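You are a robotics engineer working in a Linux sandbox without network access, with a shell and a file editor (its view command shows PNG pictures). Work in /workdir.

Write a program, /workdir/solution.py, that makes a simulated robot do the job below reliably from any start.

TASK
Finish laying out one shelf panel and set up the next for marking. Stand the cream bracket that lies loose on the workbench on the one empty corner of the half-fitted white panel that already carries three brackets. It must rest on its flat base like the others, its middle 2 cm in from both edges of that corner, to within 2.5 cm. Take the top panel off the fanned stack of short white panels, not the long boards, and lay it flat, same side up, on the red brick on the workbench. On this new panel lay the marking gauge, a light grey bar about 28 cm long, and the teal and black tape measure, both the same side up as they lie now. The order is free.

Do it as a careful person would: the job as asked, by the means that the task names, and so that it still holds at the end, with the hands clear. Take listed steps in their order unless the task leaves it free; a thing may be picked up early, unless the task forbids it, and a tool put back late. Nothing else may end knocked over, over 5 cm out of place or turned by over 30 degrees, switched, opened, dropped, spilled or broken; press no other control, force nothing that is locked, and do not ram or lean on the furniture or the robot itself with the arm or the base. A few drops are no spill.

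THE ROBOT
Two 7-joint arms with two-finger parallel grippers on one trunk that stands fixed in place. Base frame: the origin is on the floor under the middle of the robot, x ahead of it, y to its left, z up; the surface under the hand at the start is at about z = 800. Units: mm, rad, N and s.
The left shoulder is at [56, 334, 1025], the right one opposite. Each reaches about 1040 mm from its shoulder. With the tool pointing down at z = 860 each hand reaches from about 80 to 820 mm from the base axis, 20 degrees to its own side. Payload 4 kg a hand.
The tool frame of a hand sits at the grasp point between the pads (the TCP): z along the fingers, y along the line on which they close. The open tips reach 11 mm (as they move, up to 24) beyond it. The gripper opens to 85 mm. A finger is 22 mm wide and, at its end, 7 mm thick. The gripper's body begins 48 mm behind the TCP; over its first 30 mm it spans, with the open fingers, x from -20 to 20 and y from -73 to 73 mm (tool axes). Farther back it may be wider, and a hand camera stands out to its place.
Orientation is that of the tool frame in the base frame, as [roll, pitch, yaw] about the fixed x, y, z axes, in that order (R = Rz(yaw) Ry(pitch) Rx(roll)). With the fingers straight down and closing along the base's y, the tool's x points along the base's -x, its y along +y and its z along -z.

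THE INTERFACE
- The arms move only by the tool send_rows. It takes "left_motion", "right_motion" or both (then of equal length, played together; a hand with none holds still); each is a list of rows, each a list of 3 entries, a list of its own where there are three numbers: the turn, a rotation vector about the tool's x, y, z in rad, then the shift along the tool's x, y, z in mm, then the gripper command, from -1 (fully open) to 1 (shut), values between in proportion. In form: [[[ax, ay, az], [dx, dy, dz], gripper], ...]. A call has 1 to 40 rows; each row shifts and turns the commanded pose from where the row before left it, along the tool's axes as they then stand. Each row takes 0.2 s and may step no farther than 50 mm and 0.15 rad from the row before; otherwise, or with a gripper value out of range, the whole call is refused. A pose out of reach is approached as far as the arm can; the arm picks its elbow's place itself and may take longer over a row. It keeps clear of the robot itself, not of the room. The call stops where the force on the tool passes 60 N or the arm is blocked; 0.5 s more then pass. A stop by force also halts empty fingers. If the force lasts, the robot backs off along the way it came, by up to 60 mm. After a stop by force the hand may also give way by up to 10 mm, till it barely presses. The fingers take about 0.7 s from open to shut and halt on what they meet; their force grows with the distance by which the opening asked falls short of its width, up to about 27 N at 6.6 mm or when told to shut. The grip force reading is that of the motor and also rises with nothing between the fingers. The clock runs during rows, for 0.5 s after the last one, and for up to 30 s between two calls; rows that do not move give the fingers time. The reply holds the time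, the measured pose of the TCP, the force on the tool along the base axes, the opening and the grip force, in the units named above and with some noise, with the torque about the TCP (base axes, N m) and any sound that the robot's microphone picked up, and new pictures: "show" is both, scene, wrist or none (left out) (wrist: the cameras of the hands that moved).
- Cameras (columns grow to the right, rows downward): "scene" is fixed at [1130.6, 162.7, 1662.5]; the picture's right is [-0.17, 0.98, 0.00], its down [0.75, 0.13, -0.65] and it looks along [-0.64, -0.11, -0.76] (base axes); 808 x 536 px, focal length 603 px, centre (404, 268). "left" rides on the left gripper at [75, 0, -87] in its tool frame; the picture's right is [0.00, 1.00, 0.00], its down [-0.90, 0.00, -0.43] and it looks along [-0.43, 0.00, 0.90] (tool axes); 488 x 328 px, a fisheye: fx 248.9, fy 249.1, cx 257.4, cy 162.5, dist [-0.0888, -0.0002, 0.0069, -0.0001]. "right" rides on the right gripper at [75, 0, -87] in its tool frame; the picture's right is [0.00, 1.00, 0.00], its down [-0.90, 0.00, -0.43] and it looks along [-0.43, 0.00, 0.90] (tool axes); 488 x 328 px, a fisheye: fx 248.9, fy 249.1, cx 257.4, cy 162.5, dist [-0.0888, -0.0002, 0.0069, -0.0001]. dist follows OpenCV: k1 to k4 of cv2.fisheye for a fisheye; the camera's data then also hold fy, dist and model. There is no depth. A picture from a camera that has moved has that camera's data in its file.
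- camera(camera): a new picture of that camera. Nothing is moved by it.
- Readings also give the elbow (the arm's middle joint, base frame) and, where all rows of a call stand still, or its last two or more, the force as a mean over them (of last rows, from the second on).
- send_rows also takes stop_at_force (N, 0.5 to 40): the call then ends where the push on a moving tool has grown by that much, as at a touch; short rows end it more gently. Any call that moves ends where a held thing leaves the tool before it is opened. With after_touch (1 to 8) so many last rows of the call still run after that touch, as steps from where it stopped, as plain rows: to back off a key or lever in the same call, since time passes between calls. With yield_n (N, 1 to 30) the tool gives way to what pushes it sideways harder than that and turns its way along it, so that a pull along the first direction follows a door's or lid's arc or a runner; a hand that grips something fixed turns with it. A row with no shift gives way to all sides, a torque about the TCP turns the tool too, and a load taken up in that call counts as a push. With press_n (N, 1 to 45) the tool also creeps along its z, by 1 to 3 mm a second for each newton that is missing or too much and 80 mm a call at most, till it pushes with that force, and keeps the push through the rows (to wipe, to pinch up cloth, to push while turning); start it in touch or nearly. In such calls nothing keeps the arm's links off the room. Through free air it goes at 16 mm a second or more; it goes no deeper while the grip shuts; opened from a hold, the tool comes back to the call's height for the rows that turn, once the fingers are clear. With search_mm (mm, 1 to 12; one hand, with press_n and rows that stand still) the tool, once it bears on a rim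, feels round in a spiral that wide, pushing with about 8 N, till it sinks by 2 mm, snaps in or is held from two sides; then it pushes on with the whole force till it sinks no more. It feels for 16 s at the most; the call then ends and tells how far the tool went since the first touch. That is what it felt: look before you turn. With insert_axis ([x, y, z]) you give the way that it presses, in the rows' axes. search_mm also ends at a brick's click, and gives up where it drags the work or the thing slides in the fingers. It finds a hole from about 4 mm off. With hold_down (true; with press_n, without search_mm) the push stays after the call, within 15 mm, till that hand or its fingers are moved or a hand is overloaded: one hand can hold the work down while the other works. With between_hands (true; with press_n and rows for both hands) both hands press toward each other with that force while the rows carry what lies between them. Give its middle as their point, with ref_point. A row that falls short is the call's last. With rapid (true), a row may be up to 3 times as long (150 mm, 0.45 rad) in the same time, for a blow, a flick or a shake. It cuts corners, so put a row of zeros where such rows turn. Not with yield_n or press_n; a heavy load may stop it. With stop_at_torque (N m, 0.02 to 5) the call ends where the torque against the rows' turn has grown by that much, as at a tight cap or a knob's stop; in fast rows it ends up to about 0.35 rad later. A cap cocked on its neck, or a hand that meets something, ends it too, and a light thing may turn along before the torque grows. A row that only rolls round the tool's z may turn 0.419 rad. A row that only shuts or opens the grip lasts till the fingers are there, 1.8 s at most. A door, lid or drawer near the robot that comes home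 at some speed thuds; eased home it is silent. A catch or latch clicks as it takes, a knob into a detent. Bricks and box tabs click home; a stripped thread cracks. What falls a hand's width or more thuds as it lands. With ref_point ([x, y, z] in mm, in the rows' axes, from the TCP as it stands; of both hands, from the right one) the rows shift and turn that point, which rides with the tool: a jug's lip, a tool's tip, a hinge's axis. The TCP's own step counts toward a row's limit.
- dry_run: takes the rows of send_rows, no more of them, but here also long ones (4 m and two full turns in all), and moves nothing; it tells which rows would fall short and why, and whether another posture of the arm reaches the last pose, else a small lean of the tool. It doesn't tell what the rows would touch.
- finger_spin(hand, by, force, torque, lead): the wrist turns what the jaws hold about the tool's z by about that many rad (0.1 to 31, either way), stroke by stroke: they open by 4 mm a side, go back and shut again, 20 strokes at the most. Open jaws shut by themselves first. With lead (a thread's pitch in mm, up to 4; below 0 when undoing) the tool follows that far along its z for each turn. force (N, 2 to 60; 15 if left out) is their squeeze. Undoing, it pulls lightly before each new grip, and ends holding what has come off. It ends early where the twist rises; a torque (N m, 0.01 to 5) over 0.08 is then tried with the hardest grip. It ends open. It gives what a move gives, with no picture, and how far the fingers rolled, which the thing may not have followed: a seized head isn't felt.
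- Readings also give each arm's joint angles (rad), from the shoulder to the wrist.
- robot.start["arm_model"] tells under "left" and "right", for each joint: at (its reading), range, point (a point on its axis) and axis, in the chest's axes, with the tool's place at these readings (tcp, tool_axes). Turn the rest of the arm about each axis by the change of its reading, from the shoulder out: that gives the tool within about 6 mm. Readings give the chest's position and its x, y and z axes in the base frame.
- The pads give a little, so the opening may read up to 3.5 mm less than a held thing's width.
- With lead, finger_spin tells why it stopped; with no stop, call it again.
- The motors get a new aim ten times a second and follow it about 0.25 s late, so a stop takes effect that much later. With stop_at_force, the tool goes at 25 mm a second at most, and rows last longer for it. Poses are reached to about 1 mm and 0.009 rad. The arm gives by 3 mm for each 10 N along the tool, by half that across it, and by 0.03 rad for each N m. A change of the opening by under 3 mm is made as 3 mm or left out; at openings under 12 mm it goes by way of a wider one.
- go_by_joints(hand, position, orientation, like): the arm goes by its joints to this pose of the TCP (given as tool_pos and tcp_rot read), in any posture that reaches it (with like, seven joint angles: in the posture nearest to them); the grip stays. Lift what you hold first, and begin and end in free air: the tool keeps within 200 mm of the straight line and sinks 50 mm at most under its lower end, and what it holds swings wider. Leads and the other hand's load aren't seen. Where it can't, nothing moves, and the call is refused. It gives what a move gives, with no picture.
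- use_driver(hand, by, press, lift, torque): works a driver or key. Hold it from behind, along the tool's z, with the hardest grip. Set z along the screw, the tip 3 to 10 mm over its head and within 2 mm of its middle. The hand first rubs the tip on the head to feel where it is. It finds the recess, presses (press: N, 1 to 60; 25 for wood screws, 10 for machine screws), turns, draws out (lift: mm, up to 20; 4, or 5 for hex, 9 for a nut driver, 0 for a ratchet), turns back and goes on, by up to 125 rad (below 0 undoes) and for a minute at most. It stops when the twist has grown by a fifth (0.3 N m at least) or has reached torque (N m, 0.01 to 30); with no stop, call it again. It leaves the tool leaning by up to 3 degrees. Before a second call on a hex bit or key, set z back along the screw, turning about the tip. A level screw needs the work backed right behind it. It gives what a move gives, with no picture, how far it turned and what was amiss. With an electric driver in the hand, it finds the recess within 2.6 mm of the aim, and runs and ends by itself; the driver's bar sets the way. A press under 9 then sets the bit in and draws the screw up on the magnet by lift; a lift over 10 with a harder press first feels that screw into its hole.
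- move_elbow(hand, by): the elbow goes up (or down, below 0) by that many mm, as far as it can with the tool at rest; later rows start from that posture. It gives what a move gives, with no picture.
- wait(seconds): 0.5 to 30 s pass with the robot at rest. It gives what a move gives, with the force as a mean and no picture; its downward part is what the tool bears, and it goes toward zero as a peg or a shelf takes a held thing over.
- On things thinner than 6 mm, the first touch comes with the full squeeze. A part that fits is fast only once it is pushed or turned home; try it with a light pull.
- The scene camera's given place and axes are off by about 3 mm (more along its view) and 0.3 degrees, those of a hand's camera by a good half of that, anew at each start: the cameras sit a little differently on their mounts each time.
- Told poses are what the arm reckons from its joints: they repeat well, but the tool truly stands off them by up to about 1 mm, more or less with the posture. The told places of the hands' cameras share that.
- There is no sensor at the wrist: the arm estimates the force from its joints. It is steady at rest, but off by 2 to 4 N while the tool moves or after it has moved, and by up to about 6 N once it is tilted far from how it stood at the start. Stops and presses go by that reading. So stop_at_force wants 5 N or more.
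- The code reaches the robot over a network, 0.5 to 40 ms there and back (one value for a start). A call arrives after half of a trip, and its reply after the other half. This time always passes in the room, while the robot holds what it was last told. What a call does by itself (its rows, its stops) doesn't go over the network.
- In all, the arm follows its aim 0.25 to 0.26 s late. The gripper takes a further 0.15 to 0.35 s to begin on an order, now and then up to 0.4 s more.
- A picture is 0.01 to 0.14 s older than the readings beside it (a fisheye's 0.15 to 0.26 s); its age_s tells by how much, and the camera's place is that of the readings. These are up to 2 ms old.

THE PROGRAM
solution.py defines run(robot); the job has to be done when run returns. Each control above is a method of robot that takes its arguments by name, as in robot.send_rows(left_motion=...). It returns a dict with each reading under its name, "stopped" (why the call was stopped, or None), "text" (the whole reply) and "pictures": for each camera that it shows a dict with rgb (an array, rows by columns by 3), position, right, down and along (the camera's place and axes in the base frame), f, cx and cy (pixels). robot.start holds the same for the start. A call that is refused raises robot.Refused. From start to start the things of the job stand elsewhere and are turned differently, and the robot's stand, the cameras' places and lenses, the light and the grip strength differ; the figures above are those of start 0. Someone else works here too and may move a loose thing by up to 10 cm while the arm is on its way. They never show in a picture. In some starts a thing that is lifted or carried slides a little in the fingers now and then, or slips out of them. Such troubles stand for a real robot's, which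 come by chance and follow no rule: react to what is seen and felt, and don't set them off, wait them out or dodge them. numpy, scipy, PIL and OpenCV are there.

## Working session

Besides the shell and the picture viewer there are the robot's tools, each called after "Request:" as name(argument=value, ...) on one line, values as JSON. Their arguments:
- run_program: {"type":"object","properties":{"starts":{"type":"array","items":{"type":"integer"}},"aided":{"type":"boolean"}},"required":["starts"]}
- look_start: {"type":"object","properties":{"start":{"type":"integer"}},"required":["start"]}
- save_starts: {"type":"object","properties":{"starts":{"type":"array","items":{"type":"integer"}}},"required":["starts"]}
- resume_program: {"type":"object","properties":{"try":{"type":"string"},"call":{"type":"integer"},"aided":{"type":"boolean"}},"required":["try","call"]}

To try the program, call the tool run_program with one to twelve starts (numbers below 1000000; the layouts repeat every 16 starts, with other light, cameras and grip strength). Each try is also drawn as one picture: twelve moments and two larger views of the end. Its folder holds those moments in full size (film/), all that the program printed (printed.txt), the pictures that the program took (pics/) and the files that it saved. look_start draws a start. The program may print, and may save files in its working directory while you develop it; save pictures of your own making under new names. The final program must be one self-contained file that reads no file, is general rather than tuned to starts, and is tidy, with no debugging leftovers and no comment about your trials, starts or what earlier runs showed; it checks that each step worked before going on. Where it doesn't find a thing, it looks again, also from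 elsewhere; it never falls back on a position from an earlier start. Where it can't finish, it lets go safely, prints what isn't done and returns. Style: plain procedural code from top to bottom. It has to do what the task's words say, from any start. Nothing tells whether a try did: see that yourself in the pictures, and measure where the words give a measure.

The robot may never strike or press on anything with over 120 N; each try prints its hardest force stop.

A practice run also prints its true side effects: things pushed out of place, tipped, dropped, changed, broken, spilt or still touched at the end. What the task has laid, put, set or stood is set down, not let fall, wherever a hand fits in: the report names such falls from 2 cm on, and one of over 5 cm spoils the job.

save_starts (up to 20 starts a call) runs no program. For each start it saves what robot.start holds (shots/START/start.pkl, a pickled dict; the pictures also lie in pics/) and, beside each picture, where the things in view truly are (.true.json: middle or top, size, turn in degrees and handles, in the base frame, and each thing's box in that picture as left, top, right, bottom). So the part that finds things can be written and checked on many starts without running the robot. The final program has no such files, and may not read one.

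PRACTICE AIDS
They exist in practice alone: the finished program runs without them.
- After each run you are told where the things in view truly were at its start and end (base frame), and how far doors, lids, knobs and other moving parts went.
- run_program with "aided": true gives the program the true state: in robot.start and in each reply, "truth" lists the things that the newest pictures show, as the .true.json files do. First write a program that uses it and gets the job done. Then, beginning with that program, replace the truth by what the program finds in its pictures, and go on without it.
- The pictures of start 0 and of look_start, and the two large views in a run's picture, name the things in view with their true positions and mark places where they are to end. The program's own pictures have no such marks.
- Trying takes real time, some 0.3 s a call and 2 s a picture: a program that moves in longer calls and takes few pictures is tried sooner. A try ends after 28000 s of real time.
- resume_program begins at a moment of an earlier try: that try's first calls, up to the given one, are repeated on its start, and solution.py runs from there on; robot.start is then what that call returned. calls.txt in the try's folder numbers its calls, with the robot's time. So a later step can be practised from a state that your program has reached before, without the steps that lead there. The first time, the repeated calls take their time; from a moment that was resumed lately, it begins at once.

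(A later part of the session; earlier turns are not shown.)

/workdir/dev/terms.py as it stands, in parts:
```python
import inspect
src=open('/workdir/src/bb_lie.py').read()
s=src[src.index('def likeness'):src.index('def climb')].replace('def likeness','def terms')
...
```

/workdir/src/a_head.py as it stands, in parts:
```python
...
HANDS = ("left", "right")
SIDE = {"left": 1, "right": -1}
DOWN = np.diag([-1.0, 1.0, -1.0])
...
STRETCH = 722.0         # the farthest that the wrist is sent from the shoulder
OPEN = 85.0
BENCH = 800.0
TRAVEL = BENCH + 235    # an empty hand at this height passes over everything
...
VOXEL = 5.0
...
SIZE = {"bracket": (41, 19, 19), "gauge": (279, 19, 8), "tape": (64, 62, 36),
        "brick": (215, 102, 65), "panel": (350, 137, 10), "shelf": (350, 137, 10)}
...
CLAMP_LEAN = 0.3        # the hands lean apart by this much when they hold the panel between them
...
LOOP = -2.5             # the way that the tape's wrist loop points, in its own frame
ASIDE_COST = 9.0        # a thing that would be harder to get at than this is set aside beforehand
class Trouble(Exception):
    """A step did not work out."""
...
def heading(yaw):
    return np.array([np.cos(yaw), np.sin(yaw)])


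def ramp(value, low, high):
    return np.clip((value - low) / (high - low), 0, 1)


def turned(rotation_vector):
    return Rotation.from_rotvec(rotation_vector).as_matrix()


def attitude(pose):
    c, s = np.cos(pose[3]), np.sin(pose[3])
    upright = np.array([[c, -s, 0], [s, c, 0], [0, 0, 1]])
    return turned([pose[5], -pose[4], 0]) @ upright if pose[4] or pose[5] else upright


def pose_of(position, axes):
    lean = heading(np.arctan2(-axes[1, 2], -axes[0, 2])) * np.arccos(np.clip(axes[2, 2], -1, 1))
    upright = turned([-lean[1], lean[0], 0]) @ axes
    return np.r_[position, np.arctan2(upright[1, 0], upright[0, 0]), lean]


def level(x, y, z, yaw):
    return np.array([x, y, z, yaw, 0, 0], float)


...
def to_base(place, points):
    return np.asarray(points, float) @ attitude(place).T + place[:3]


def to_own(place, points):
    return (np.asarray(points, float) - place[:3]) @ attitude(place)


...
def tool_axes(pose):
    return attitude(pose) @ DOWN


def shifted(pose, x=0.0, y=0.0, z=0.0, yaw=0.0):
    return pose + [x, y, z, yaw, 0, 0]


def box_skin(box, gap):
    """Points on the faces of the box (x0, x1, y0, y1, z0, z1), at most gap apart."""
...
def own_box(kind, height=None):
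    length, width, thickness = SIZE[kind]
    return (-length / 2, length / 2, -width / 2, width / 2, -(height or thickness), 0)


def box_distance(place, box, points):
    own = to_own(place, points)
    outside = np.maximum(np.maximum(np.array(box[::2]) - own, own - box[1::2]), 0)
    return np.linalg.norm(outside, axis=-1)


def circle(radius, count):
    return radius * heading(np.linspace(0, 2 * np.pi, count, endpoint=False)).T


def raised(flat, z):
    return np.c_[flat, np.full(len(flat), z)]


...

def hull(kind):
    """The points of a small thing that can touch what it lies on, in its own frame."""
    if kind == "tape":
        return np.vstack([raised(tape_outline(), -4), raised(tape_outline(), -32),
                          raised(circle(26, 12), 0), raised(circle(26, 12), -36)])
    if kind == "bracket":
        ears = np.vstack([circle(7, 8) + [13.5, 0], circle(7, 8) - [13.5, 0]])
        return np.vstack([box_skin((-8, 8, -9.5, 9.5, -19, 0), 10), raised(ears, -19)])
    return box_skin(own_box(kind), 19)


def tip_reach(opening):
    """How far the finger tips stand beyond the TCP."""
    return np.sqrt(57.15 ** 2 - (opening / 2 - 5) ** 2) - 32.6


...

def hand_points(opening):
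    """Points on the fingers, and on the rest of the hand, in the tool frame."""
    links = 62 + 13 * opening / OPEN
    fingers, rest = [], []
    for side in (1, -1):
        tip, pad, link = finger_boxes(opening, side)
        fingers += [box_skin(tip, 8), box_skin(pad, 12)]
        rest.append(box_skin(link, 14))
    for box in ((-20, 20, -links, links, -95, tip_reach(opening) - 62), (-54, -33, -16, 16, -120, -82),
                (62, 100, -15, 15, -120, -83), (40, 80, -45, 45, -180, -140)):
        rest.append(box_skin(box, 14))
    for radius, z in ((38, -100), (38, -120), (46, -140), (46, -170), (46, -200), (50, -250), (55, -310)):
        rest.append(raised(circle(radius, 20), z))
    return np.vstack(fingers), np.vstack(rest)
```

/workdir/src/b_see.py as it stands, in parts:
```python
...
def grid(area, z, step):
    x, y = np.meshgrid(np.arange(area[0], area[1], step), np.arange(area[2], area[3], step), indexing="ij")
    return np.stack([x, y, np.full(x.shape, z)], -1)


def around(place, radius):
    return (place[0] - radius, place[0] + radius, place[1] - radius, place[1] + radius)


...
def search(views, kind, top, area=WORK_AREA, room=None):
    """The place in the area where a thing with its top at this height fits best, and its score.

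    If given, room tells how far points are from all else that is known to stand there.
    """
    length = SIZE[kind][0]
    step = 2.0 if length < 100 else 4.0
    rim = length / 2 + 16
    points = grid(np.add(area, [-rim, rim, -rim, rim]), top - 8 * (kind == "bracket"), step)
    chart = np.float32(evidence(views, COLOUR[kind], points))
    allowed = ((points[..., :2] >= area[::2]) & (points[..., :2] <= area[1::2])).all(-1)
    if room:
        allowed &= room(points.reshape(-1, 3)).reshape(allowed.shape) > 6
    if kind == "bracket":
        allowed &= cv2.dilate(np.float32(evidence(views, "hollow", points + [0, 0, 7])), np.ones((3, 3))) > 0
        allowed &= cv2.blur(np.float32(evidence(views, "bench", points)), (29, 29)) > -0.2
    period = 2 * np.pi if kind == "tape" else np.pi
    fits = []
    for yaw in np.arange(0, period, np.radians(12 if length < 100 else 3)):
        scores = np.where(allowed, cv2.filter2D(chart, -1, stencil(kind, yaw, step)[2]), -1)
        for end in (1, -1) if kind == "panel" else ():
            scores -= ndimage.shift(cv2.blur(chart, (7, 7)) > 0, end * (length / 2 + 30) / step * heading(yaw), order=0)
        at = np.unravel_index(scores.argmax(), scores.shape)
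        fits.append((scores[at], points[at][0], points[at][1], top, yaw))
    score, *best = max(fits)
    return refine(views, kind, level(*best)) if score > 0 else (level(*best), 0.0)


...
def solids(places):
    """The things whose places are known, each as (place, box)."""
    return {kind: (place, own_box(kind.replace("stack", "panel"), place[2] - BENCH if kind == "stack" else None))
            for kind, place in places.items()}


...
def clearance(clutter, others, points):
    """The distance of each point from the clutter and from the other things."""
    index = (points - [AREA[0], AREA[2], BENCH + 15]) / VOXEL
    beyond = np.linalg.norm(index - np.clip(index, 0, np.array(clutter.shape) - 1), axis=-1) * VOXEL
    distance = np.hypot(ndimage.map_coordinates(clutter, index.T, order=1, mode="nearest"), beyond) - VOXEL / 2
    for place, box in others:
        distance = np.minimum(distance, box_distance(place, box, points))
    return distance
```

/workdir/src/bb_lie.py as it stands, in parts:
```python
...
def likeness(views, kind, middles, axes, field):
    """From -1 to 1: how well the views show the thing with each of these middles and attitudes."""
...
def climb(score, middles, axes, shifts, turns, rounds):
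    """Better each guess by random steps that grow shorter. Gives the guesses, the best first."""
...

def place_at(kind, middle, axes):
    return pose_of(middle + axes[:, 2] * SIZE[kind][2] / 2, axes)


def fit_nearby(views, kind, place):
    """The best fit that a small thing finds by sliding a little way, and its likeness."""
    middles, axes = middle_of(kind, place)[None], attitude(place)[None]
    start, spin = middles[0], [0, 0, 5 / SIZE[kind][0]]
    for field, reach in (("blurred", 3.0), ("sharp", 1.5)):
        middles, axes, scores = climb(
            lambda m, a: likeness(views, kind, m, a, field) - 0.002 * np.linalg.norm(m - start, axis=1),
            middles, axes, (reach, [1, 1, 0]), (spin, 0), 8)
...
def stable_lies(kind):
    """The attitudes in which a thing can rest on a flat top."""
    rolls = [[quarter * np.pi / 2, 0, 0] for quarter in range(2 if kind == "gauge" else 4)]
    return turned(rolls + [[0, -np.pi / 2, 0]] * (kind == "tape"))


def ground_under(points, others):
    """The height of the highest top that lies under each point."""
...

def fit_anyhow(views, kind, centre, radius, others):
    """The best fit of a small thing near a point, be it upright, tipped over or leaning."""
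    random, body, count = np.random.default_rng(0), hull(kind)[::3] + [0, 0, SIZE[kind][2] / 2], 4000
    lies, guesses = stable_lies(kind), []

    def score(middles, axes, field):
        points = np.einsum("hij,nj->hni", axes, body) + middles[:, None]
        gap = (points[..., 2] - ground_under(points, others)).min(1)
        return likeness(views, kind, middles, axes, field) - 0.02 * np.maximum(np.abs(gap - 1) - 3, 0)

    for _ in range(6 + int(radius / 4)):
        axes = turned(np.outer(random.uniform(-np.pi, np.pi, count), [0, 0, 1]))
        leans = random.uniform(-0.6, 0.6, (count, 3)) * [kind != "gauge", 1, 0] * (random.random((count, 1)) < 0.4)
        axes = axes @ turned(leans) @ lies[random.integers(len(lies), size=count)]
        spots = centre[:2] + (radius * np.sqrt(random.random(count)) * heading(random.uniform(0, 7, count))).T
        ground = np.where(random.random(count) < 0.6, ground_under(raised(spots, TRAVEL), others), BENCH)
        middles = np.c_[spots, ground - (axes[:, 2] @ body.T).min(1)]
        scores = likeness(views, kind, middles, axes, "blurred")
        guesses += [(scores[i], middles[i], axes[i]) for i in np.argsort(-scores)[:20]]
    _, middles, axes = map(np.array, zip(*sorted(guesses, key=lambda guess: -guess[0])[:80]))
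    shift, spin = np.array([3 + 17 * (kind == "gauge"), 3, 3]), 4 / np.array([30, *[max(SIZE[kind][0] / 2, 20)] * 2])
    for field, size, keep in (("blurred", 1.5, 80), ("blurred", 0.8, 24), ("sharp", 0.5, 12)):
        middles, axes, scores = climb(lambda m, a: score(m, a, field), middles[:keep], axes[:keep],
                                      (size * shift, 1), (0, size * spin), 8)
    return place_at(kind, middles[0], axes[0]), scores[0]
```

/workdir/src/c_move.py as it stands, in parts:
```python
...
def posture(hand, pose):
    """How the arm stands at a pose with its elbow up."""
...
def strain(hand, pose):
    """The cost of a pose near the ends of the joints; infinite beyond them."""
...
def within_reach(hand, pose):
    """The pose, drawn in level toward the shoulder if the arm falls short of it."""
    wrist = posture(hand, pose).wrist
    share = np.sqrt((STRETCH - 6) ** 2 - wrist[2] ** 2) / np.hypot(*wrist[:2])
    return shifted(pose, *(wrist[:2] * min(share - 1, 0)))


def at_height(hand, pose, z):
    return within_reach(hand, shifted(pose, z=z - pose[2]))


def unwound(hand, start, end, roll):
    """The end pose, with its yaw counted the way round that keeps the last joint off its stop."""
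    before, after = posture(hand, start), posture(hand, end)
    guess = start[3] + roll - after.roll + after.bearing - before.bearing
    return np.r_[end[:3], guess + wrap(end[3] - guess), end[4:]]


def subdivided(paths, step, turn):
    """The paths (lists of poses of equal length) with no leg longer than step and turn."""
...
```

```bash
cd /workdir; cat > src/d_plan.py <<'E'
# ---------------------------------------------------------------- planning

def obstacles(bot, *ignored):
    return [solid for kind, solid in solids(bot.places).items() if kind not in ignored]


def beside(others, kind, place):
    """Those of the other things that stand higher than what a thing lies on."""
    return [(other, box) for other, box in others if other[2] > to_base(place, hull(kind))[:, 2].min() + 3]


def crowding(distances, margin):
    """The cost of coming closer than margin to something; the last axis runs over a part's points."""
    return (8 * ramp(distances.min(-1), margin, 0) ** 2 + 0.2 * np.minimum((distances < 1).sum(-1), 60)).sum()


def posed(points, poses):
    return np.array([points @ tool_axes(pose).T + pose[:3] for pose in poses])


def part_crowding(bot, others, points, margin):
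    return crowding(clearance(bot.clutter, others, points), margin)


def hand_crowding(bot, others, opening, poses):
    return sum(part_crowding(bot, others, posed(part, poses), margin)
               for part, margin in zip(hand_points(opening), (8, 20)))


def viewpoint(bot, hand, point, x, y):
    """A free pose, off a point by x and y, from which the hand's camera sees it from close by."""
    def cost(pose):
        sight = (point - pose[:3]) @ tool_axes(pose) - [75, 0, -87]
        return (strain(hand, pose) + 5 * abs(np.arctan2(sight[0], sight[2]) + 0.3) + (pose[2] - point[2]) / 100
                + 10 * hand_crowding(bot, obstacles(bot), OPEN, [shifted(pose, z=-25), pose, shifted(pose, z=50)]))

    heights = np.linspace(min(point[2] + 130, TRAVEL), TRAVEL, 4)
    return min((within_reach(hand, np.array([point[0] + x, point[1] + y, z, np.pi, lean, 0]))
                for z, lean in product(heights, (0, 0.15, 0.3, 0.45, 0.6))), key=cost)


def thing_points(kind):
    """Points on a thing that is carried, in its own frame."""
    if kind != "tape":
        return box_skin(own_box(kind), 10)
    return np.vstack([hull(kind), raised(np.outer(np.arange(45, 110, 10), heading(LOOP)), -36)])


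def holds(kind):
    """Where the pads can close on a thing, in its own frame. For each hold: the line that they
    close on, its middle, the width there, the opening for it, the tips' gap to the ground, a cost."""
    middle = np.array([0, 0, -SIZE[kind][2] / 2])
    u, v, w = np.eye(3)
    if kind == "bracket":
        return [(v, middle, 19, 44, 2, 0), (u, middle, 16, 50, 6, 4)]
    if kind == "gauge":
        return [(line, middle + shift * u, width, opening, 0.8, (shift / 25) ** 2)
                for (line, width, opening), shift in product(((v, 19, 44), (w, 8, 22)), (0, 20, -20, 40, -40))]
    found = [(w, middle, 36, 60, 5, 0)]
    for turn in np.arange(-3, 4) * np.pi / 12:      # any farther round, a pad would press on the lock
        line = turned(turn * w) @ v
        low, high = np.sort(hull(kind) @ line)[[0, -1]]
        if high - low < 75:
            found.append((line, middle + line * (high + low) / 2, high - low, OPEN, 5, 4 * abs(turn)))
    return found


def grips(kind, place, goal):
    """The ways to hold a thing that suit both how it lies and how it is to lie, in its own frame."""
    ups = np.array([attitude(place)[2], attitude(goal)[2]])
    grounds = (hull(kind) @ ups.T).min(0)
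    askew = {"bracket": [0], "gauge": np.arange(-4, 5) * 0.05, "tape": np.arange(-2, 3) * 0.1}[kind]
    found = []
    for (line, middle, width, opening, gap, cost), sign in product(holds(kind), (1, -1)):
        if np.abs(ups @ line).max() > 0.7:
            continue
        sideways = np.cross(ups.sum(0), sign * line)
        sideways /= np.linalg.norm(sideways)
        square = np.c_[sideways, sign * line, np.cross(sideways, sign * line)]
        tips = np.array([[x, side * (span / 2 + thick), tip_reach(span)] for x, side, thick, span in
                         product((11, -11), (1, -1), (0, 7), (width, opening))])
        for along, across in product(np.arange(-6, 7) * 0.15, askew):
            axes = square @ turned([across, 0, 0]) @ turned([0, along, 0])
            camera_up, _, tips_up = (ups @ axes).T
            if camera_up.min() > -0.58 and tips_up.max() < -0.54:
                depth = ((grounds + gap - ups @ middle - (tips @ axes.T @ ups.T).min(0)) / tips_up).min()
                lean_cost = 3 * abs(along) + 10 * ramp(abs(along), 0.45, 0.9) + 2400 * across ** 2 / width
                found += [SimpleNamespace(hand=hand, axes=axes, point=middle + depth * axes[:, 2], width=width,
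                                          opening=opening, cost=cost + lean_cost) for hand in HANDS]
    return sorted(found, key=lambda grip: grip.cost)


def approach(kind, place, grip):
    """The poses from which the hand looks at a thing, just clear of it, and round it."""
    axes = attitude(place) @ grip.axes
    pose = pose_of(to_base(place, grip.point), axes @ DOWN)
    height = min(np.ptp(to_base(place, hull(kind))[:, 2]), 2 * SIZE[kind][1])
    high, near = (shifted(pose, *(rise * axes[:, 2] / axes[2, 2])) for rise in (125, height + 12))
    return [within_reach(grip.hand, high), near, pose]


def rank_grips(bot, kind, goal, others, count):
    """The best grips on a thing where it lies, each with its cost and its approach."""
    place, found = bot.places[kind], []
    others = beside(others, kind, place)
    for grip in grips(kind, place, goal):
        if len(found) >= count and grip.cost > found[-1].cost:
            break
        high, near, pose = grip.path = approach(kind, place, grip)
        grip.cost += max(strain(grip.hand, near), strain(grip.hand, pose))
        if np.isfinite(grip.cost):
            grip.cost += hand_crowding(bot, others, grip.opening, [pose, near, (near + high) / 2, high])
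            found = sorted(found + [grip], key=lambda grip: grip.cost)[:count]
    return found


def carry_path(plan, place):
    """The poses from the grasp to just over the goal, and the one at the goal."""
    hand = plan.grip.hand
    grasp, drop = (approach(plan.kind, end, plan.grip)[-1] for end in (place, plan.goal))
    drop = unwound(hand, grasp, drop, posture(hand, grasp).roll)
    height = max(grasp[2], drop[2]) + plan.rise
    out = within_reach(hand, shifted(grasp, *plan.exit, 16))
    return [grasp, shifted(grasp, z=8), out, at_height(hand, out, height), at_height(hand, drop, height),
            shifted(drop, z=18), drop]


def choose_route(bot, plan):
    """Set the way out from the grasp and the height of the carry. Gives their cost."""
    place, others, grasp = bot.places[plan.kind], obstacles(bot, plan.kind), plan.grip.path[-1]
    held = (to_base(place, thing_points(plan.kind)) - grasp[:3]) @ tool_axes(grasp)

    def cost(rise, exit):
        plan.rise, plan.exit = rise, exit
        path = carry_path(plan, place)
        poses = subdivided([path[1:-2]], 25, 0.15)[0]
        return (0.3 * hand_crowding(bot, others, plan.grip.width, [*poses, *subdivided([path[-3:-1]], 25, 1)[0]])
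                + 0.3 * part_crowding(bot, others, posed(held, poses), 20) + 0.04 * rise + 0.02 * np.hypot(*exit))

    rises, exits = range(20, 160, 15), [(0, 0), *circle(30, 8), *circle(60, 8)]
    rise = min(rises, key=lambda rise: cost(rise, (0, 0)))
    exit = min(exits, key=lambda exit: cost(rise, exit))
    return cost(min(rises, key=lambda rise: cost(rise, exit)), exit)


def plan_move(bot, kind, goals):
    """Plans to bring a thing to one of the goals (each a place and a cost), the best first."""
    others, plans = obstacles(bot, kind), []
    for grip, (goal, cost) in product(rank_grips(bot, kind, goals[0][0], others, 14), goals):
        plan = SimpleNamespace(kind=kind, grip=grip, goal=goal, rise=20, exit=(0, 0))
        path = carry_path(plan, bot.places[kind])
        plan.cost = cost + grip.cost + strain(grip.hand, path[-1]) + 0.4 * abs(path[-1][3] - path[0][3])
        if np.isfinite(plan.cost):
            around_goal = beside(others, kind, goal)
            plan.cost += hand_crowding(bot, around_goal, grip.opening, approach(kind, goal, grip))
            plan.cost += part_crowding(bot, around_goal, to_base(goal, thing_points(kind)), 10)
            plans.append(plan)
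    plans = sorted(plans, key=lambda plan: plan.cost)[:6]
    for plan in plans:
        plan.cost += choose_route(bot, plan)
    return sorted(plans, key=lambda plan: plan.cost)


def clamp(place, gap, rise=0.0):
    """Both hands' poses with the corners of the open fingers gap from the panel's long edges."""
    poses = {}
    for hand in HANDS:
        yaw = place[3] + SIDE[hand] * np.pi / 2
        pose = np.r_[0, 0, 0, yaw, -CLAMP_LEAN * heading(yaw)]
        corner = to_base(place, [0, SIDE[hand] * (SIZE["panel"][1] / 2 + gap), rise - SIZE["panel"][2] / 2])
        pose[:3] = corner - tool_axes(pose) @ [11, 0, tip_reach(OPEN)]
        poses[hand] = pose
    return poses


def clamp_paths(places, gap=0.0, rise=0.0):
    return {hand: [clamp(place, gap, rise)[hand] for place in places] for hand in HANDS}


def plan_panel(bot, waiting):
    """Places for the panel on the brick, the best first: clear of things, with room left to take
    those that are waiting. Each has the cost of getting at each of them."""
    brick, box = bot.places["brick"], own_box("panel")
    others, skin = obstacles(bot, "panel", "brick"), box_skin(box, 12)
    takes = {kind: [(grip.cost, posed(np.vstack(hand_points(grip.opening)), grip.path).reshape(-1, 3))
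                    for grip in rank_grips(bot, kind, brick, obstacles(bot, kind, "panel"), 25)] for kind in waiting}
    plans = []
    for yaw, offset in product(np.radians(np.arange(-78, 79, 6)), (0, 15, -15, 30, -30)):
        goal = level(*(brick[:2] + offset * heading(yaw)), brick[2] + SIZE["panel"][2], yaw)
        hands = clamp(goal, 20)
        cost = (sum(strain(hand, pose) for hand, pose in hands.items()) + (offset / 20) ** 2
                + 2 * abs(np.sin(yaw - brick[3])) + 0.5 * abs(yaw - bot.places["panel"][3]))
        if np.isfinite(cost):
            cost += 2 * part_crowding(bot, others, to_base(goal, skin), 28)
            cost += hand_crowding(bot, others, OPEN, hands.values())
            access = {}
            for kind, options in takes.items():
                lifted = raised(to_base(bot.places[kind], hull(kind))[:, :2], goal[2])
                access[kind] = 0.5 * crowding(box_distance(goal, box, lifted), 15) + min(
                    (own - options[0][0] + 2 * crowding(box_distance(goal, box, points), 20)
                     for own, points in options), default=0)
            plans.append(SimpleNamespace(goal=goal, access=access,
                                         cost=cost + sum(min(value, ASIDE_COST) for value in access.values())))
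    return sorted(plans, key=lambda plan: plan.cost)


def panel_route(bot, start, goal):
    """The panel's places from the stack to over the brick, high enough to pass over all between."""
    others, skin = obstacles(bot, "panel", "stack"), box_skin(own_box("panel"), 12)

    def cost(route):
        places = subdivided([route[1:]], 25, 0.12)[0]
        places = places[np.linalg.norm(places[:, :2] - start[:2], axis=1) > 40]
        return (0.1 * route[1][2] + part_crowding(bot, others, np.array([to_base(at, skin) for at in places]), 22)
                + sum(hand_crowding(bot, others, OPEN, path) for path in clamp_paths(places).values()))

    return min(([start, shifted(start, z=rise), shifted(goal, z=start[2] + rise - goal[2])]
                for rise in range(25, 110, 10)), key=cost)


def goals_aside(bot, kind, axes, panel=None):
    """Free places on the bench for a thing with this attitude, clear of where the panel is to go."""
    others = obstacles(bot, kind)
    if panel is not None:
        others.append((panel, own_box("panel", panel[2] - BENCH)))
    last, body, goals = bot.places[kind], thing_points(kind), []
    for spot in grid(np.add(around(last, 250), [0, 1, 0, 1]), BENCH + 25, 25).reshape(-1, 3):
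        reach = min(posture(hand, level(*spot, 0)).distance for hand in HANDS)
        room = clearance(bot.clutter, others, spot[None])[0]
        if spot[0] > 330 + SIZE[kind][0] / 3 and reach < STRETCH - 20 and room > 20:
            for turn in np.arange(-2, 3) * np.pi / 4:
                goal = resting(kind, spot, turned([0, 0, turn]) @ axes, BENCH)
                goals.append((goal, 8 * ramp(room, 100, 40) + part_crowding(bot, others, to_base(goal, body), 30)
                              + np.linalg.norm(spot[:2] - last[:2]) / 150 + 0.3 * abs(turn)))
    if not goals:
        raise Trouble(f"there is no room on the bench for the {kind}")
    return sorted(goals, key=lambda goal: goal[1])[:20]


def righted(kind, place):
    """The attitude in which a tipped-over thing is let go, so that it tips on toward its base."""
    up = attitude(place)[2]
    upside_down = up[2] < -0.7
    toward = [0, 0, 1] if not upside_down else [1, 0, 0] if kind == "tape" else [0, 1, 0]
    axis = np.cross(toward, up)
    angle = 1.35 if upside_down or kind == "bracket" else 0.7
    return attitude(place) @ turned(angle * axis / np.linalg.norm(axis))


def goals_of(bot, kind):
    """The places where a small thing may end, each with a cost."""
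    if kind == "bracket":
        return [(shifted(bot.places["corner"], yaw=turn), 0) for turn in (0, np.pi)]
    panel = bot.places["panel"]
    middle = np.clip(to_own(panel, bot.places["brick"][:3])[0], -20, 20)
    across, turns = (38, (0, np.pi)) if kind == "gauge" else (22, np.arange(12) * np.pi / 6)
    return [(level(*to_base(panel, [middle, side * across, SIZE[kind][2]]), panel[3] + turn),
             1.5 * abs(np.sin(turn + LOOP)) * (kind == "tape")) for side, turn in product((1, -1), turns)]


E
python3 - <<'E'
import re
def sub(f,a,b,n=1):
    s=open(f).read(); assert s.count(a)>=1,(f,a); open(f,'w').write(s.replace(a,b) if n==0 else s.replace(a,b,n))
A='src/a_head.py'; B='src/b_see.py'; BB='src/bb_lie.py'
sub(A,'def hull(kind):','@cache\ndef hull(kind):')
sub(A,'def hand_points(opening):','@cache\ndef hand_points(opening):')
sub(A,'def tip_reach(opening):','''def place_at(kind, middle, axes):
    return pose_of(middle + axes[:, 2] * SIZE[kind][2] / 2, axes)


def resting(kind, spot, axes, ground):
    """The place of a thing with this attitude that touches the ground, its middle over the spot."""
    place = place_at(kind, np.r_[spot[:2], 0], axes)
    return shifted(place, z=ground - to_base(place, hull(kind))[:, 2].min())


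def tip_reach(opening):''')
sub(BB,'''def place_at(kind, middle, axes):
    return pose_of(middle + axes[:, 2] * SIZE[kind][2] / 2, axes)


''','')
sub(B,'''    return {kind: (place, own_box(kind.replace("stack", "panel"), place[2] - BENCH if kind == "stack" else None))
            for kind, place in places.items()}''','''    return {kind: (place, own_box("panel", place[2] - BENCH) if kind == "stack" else own_box(kind.split()[0]))
            for kind, place in places.items() if kind != "corner"}''')
sub(B,'''    distance = np.hypot(ndimage.map_coordinates(clutter, index.T, order=1, mode="nearest"), beyond) - VOXEL / 2
''','''    distance = ndimage.map_coordinates(clutter, np.moveaxis(index, -1, 0), order=1, mode="nearest")
    distance = np.hypot(distance, beyond) - VOXEL / 2
''')
sub(B,'allowed &= room(points.reshape(-1, 3)).reshape(allowed.shape) > 6','allowed &= room(points) > 6')
s=open(BB).read()
s=s[:s.index('def fit_anyhow')]+'''def fit_anyhow(views, kind, centre, radius, clutter, others):
    """The best fit of a small thing near a point, be it upright, tipped over or leaning."""
    random, body, count = np.random.default_rng(0), hull(kind)[::3] + [0, 0, SIZE[kind][2] / 2], 4000
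    lies, guesses = stable_lies(kind), []

    def score(middles, axes, field):
        offsets = np.einsum("hij,nj->hni", axes, body)
        points = middles[:, None] + offsets
        gap = (points[..., 2] - ground_under(points, others)).min(1)
        overlap = (clearance(clutter, others, middles[:, None] + 0.6 * offsets[:, ::3]) <= 0).mean(1)
        return likeness(views, kind, middles, axes, field) - 0.02 * np.maximum(np.abs(gap - 1) - 3, 0) - 0.5 * overlap

    for _ in range(6 + int(radius / 4)):
        axes = turned(np.outer(random.uniform(-np.pi, np.pi, count), [0, 0, 1]))
        leans = random.uniform(-0.6, 0.6, (count, 3)) * [kind != "gauge", 1, 0] * (random.random((count, 1)) < 0.4)
        axes = axes @ turned(leans) @ lies[random.integers(len(lies), size=count)]
        spots = centre[:2] + (radius * np.sqrt(random.random(count)) * heading(random.uniform(0, 7, count))).T
        ground = np.where(random.random(count) < 0.6, ground_under(raised(spots, TRAVEL), others), BENCH)
        middles = np.c_[spots, ground - (axes[:, 2] @ body.T).min(1)]
        best = np.argsort(-likeness(views, kind, middles, axes, "blurred"))[:100]
        guesses += zip(score(middles[best], axes[best], "blurred"), middles[best], axes[best])
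    _, middles, axes = map(np.array, zip(*sorted(guesses, key=lambda guess: -guess[0])[:80]))
    shift, spin = np.array([3 + 17 * (kind == "gauge"), 3, 3]), 4 / np.array([30, *[max(SIZE[kind][0] / 2, 20)] * 2])
    for field, size, keep in (("blurred", 1.5, 80), ("blurred", 0.8, 24), ("sharp", 0.5, 12)):
        middles, axes, scores = climb(lambda m, a: score(m, a, field), middles[:keep], axes[:keep],
                                      (size * shift, 1), (0, size * spin), 8)

    up, flat_up = axes[0][2], max(lies[:, 2], key=lambda up: up @ axes[0][2])
    ground = ground_under(middles[0], others)
    flat, flat_score = fit_nearby(views, kind, resting(kind, middles[0], axes[0] @ turned(np.cross(flat_up, up)), ground))
    if up @ flat_up > 0.93 and flat_score > scores[0] - 0.07:
        return flat, scores[0]
    return place_at(kind, middles[0], axes[0]), scores[0]


'''
open(BB,'w').write(s)
E
```

```text
(no output)
```

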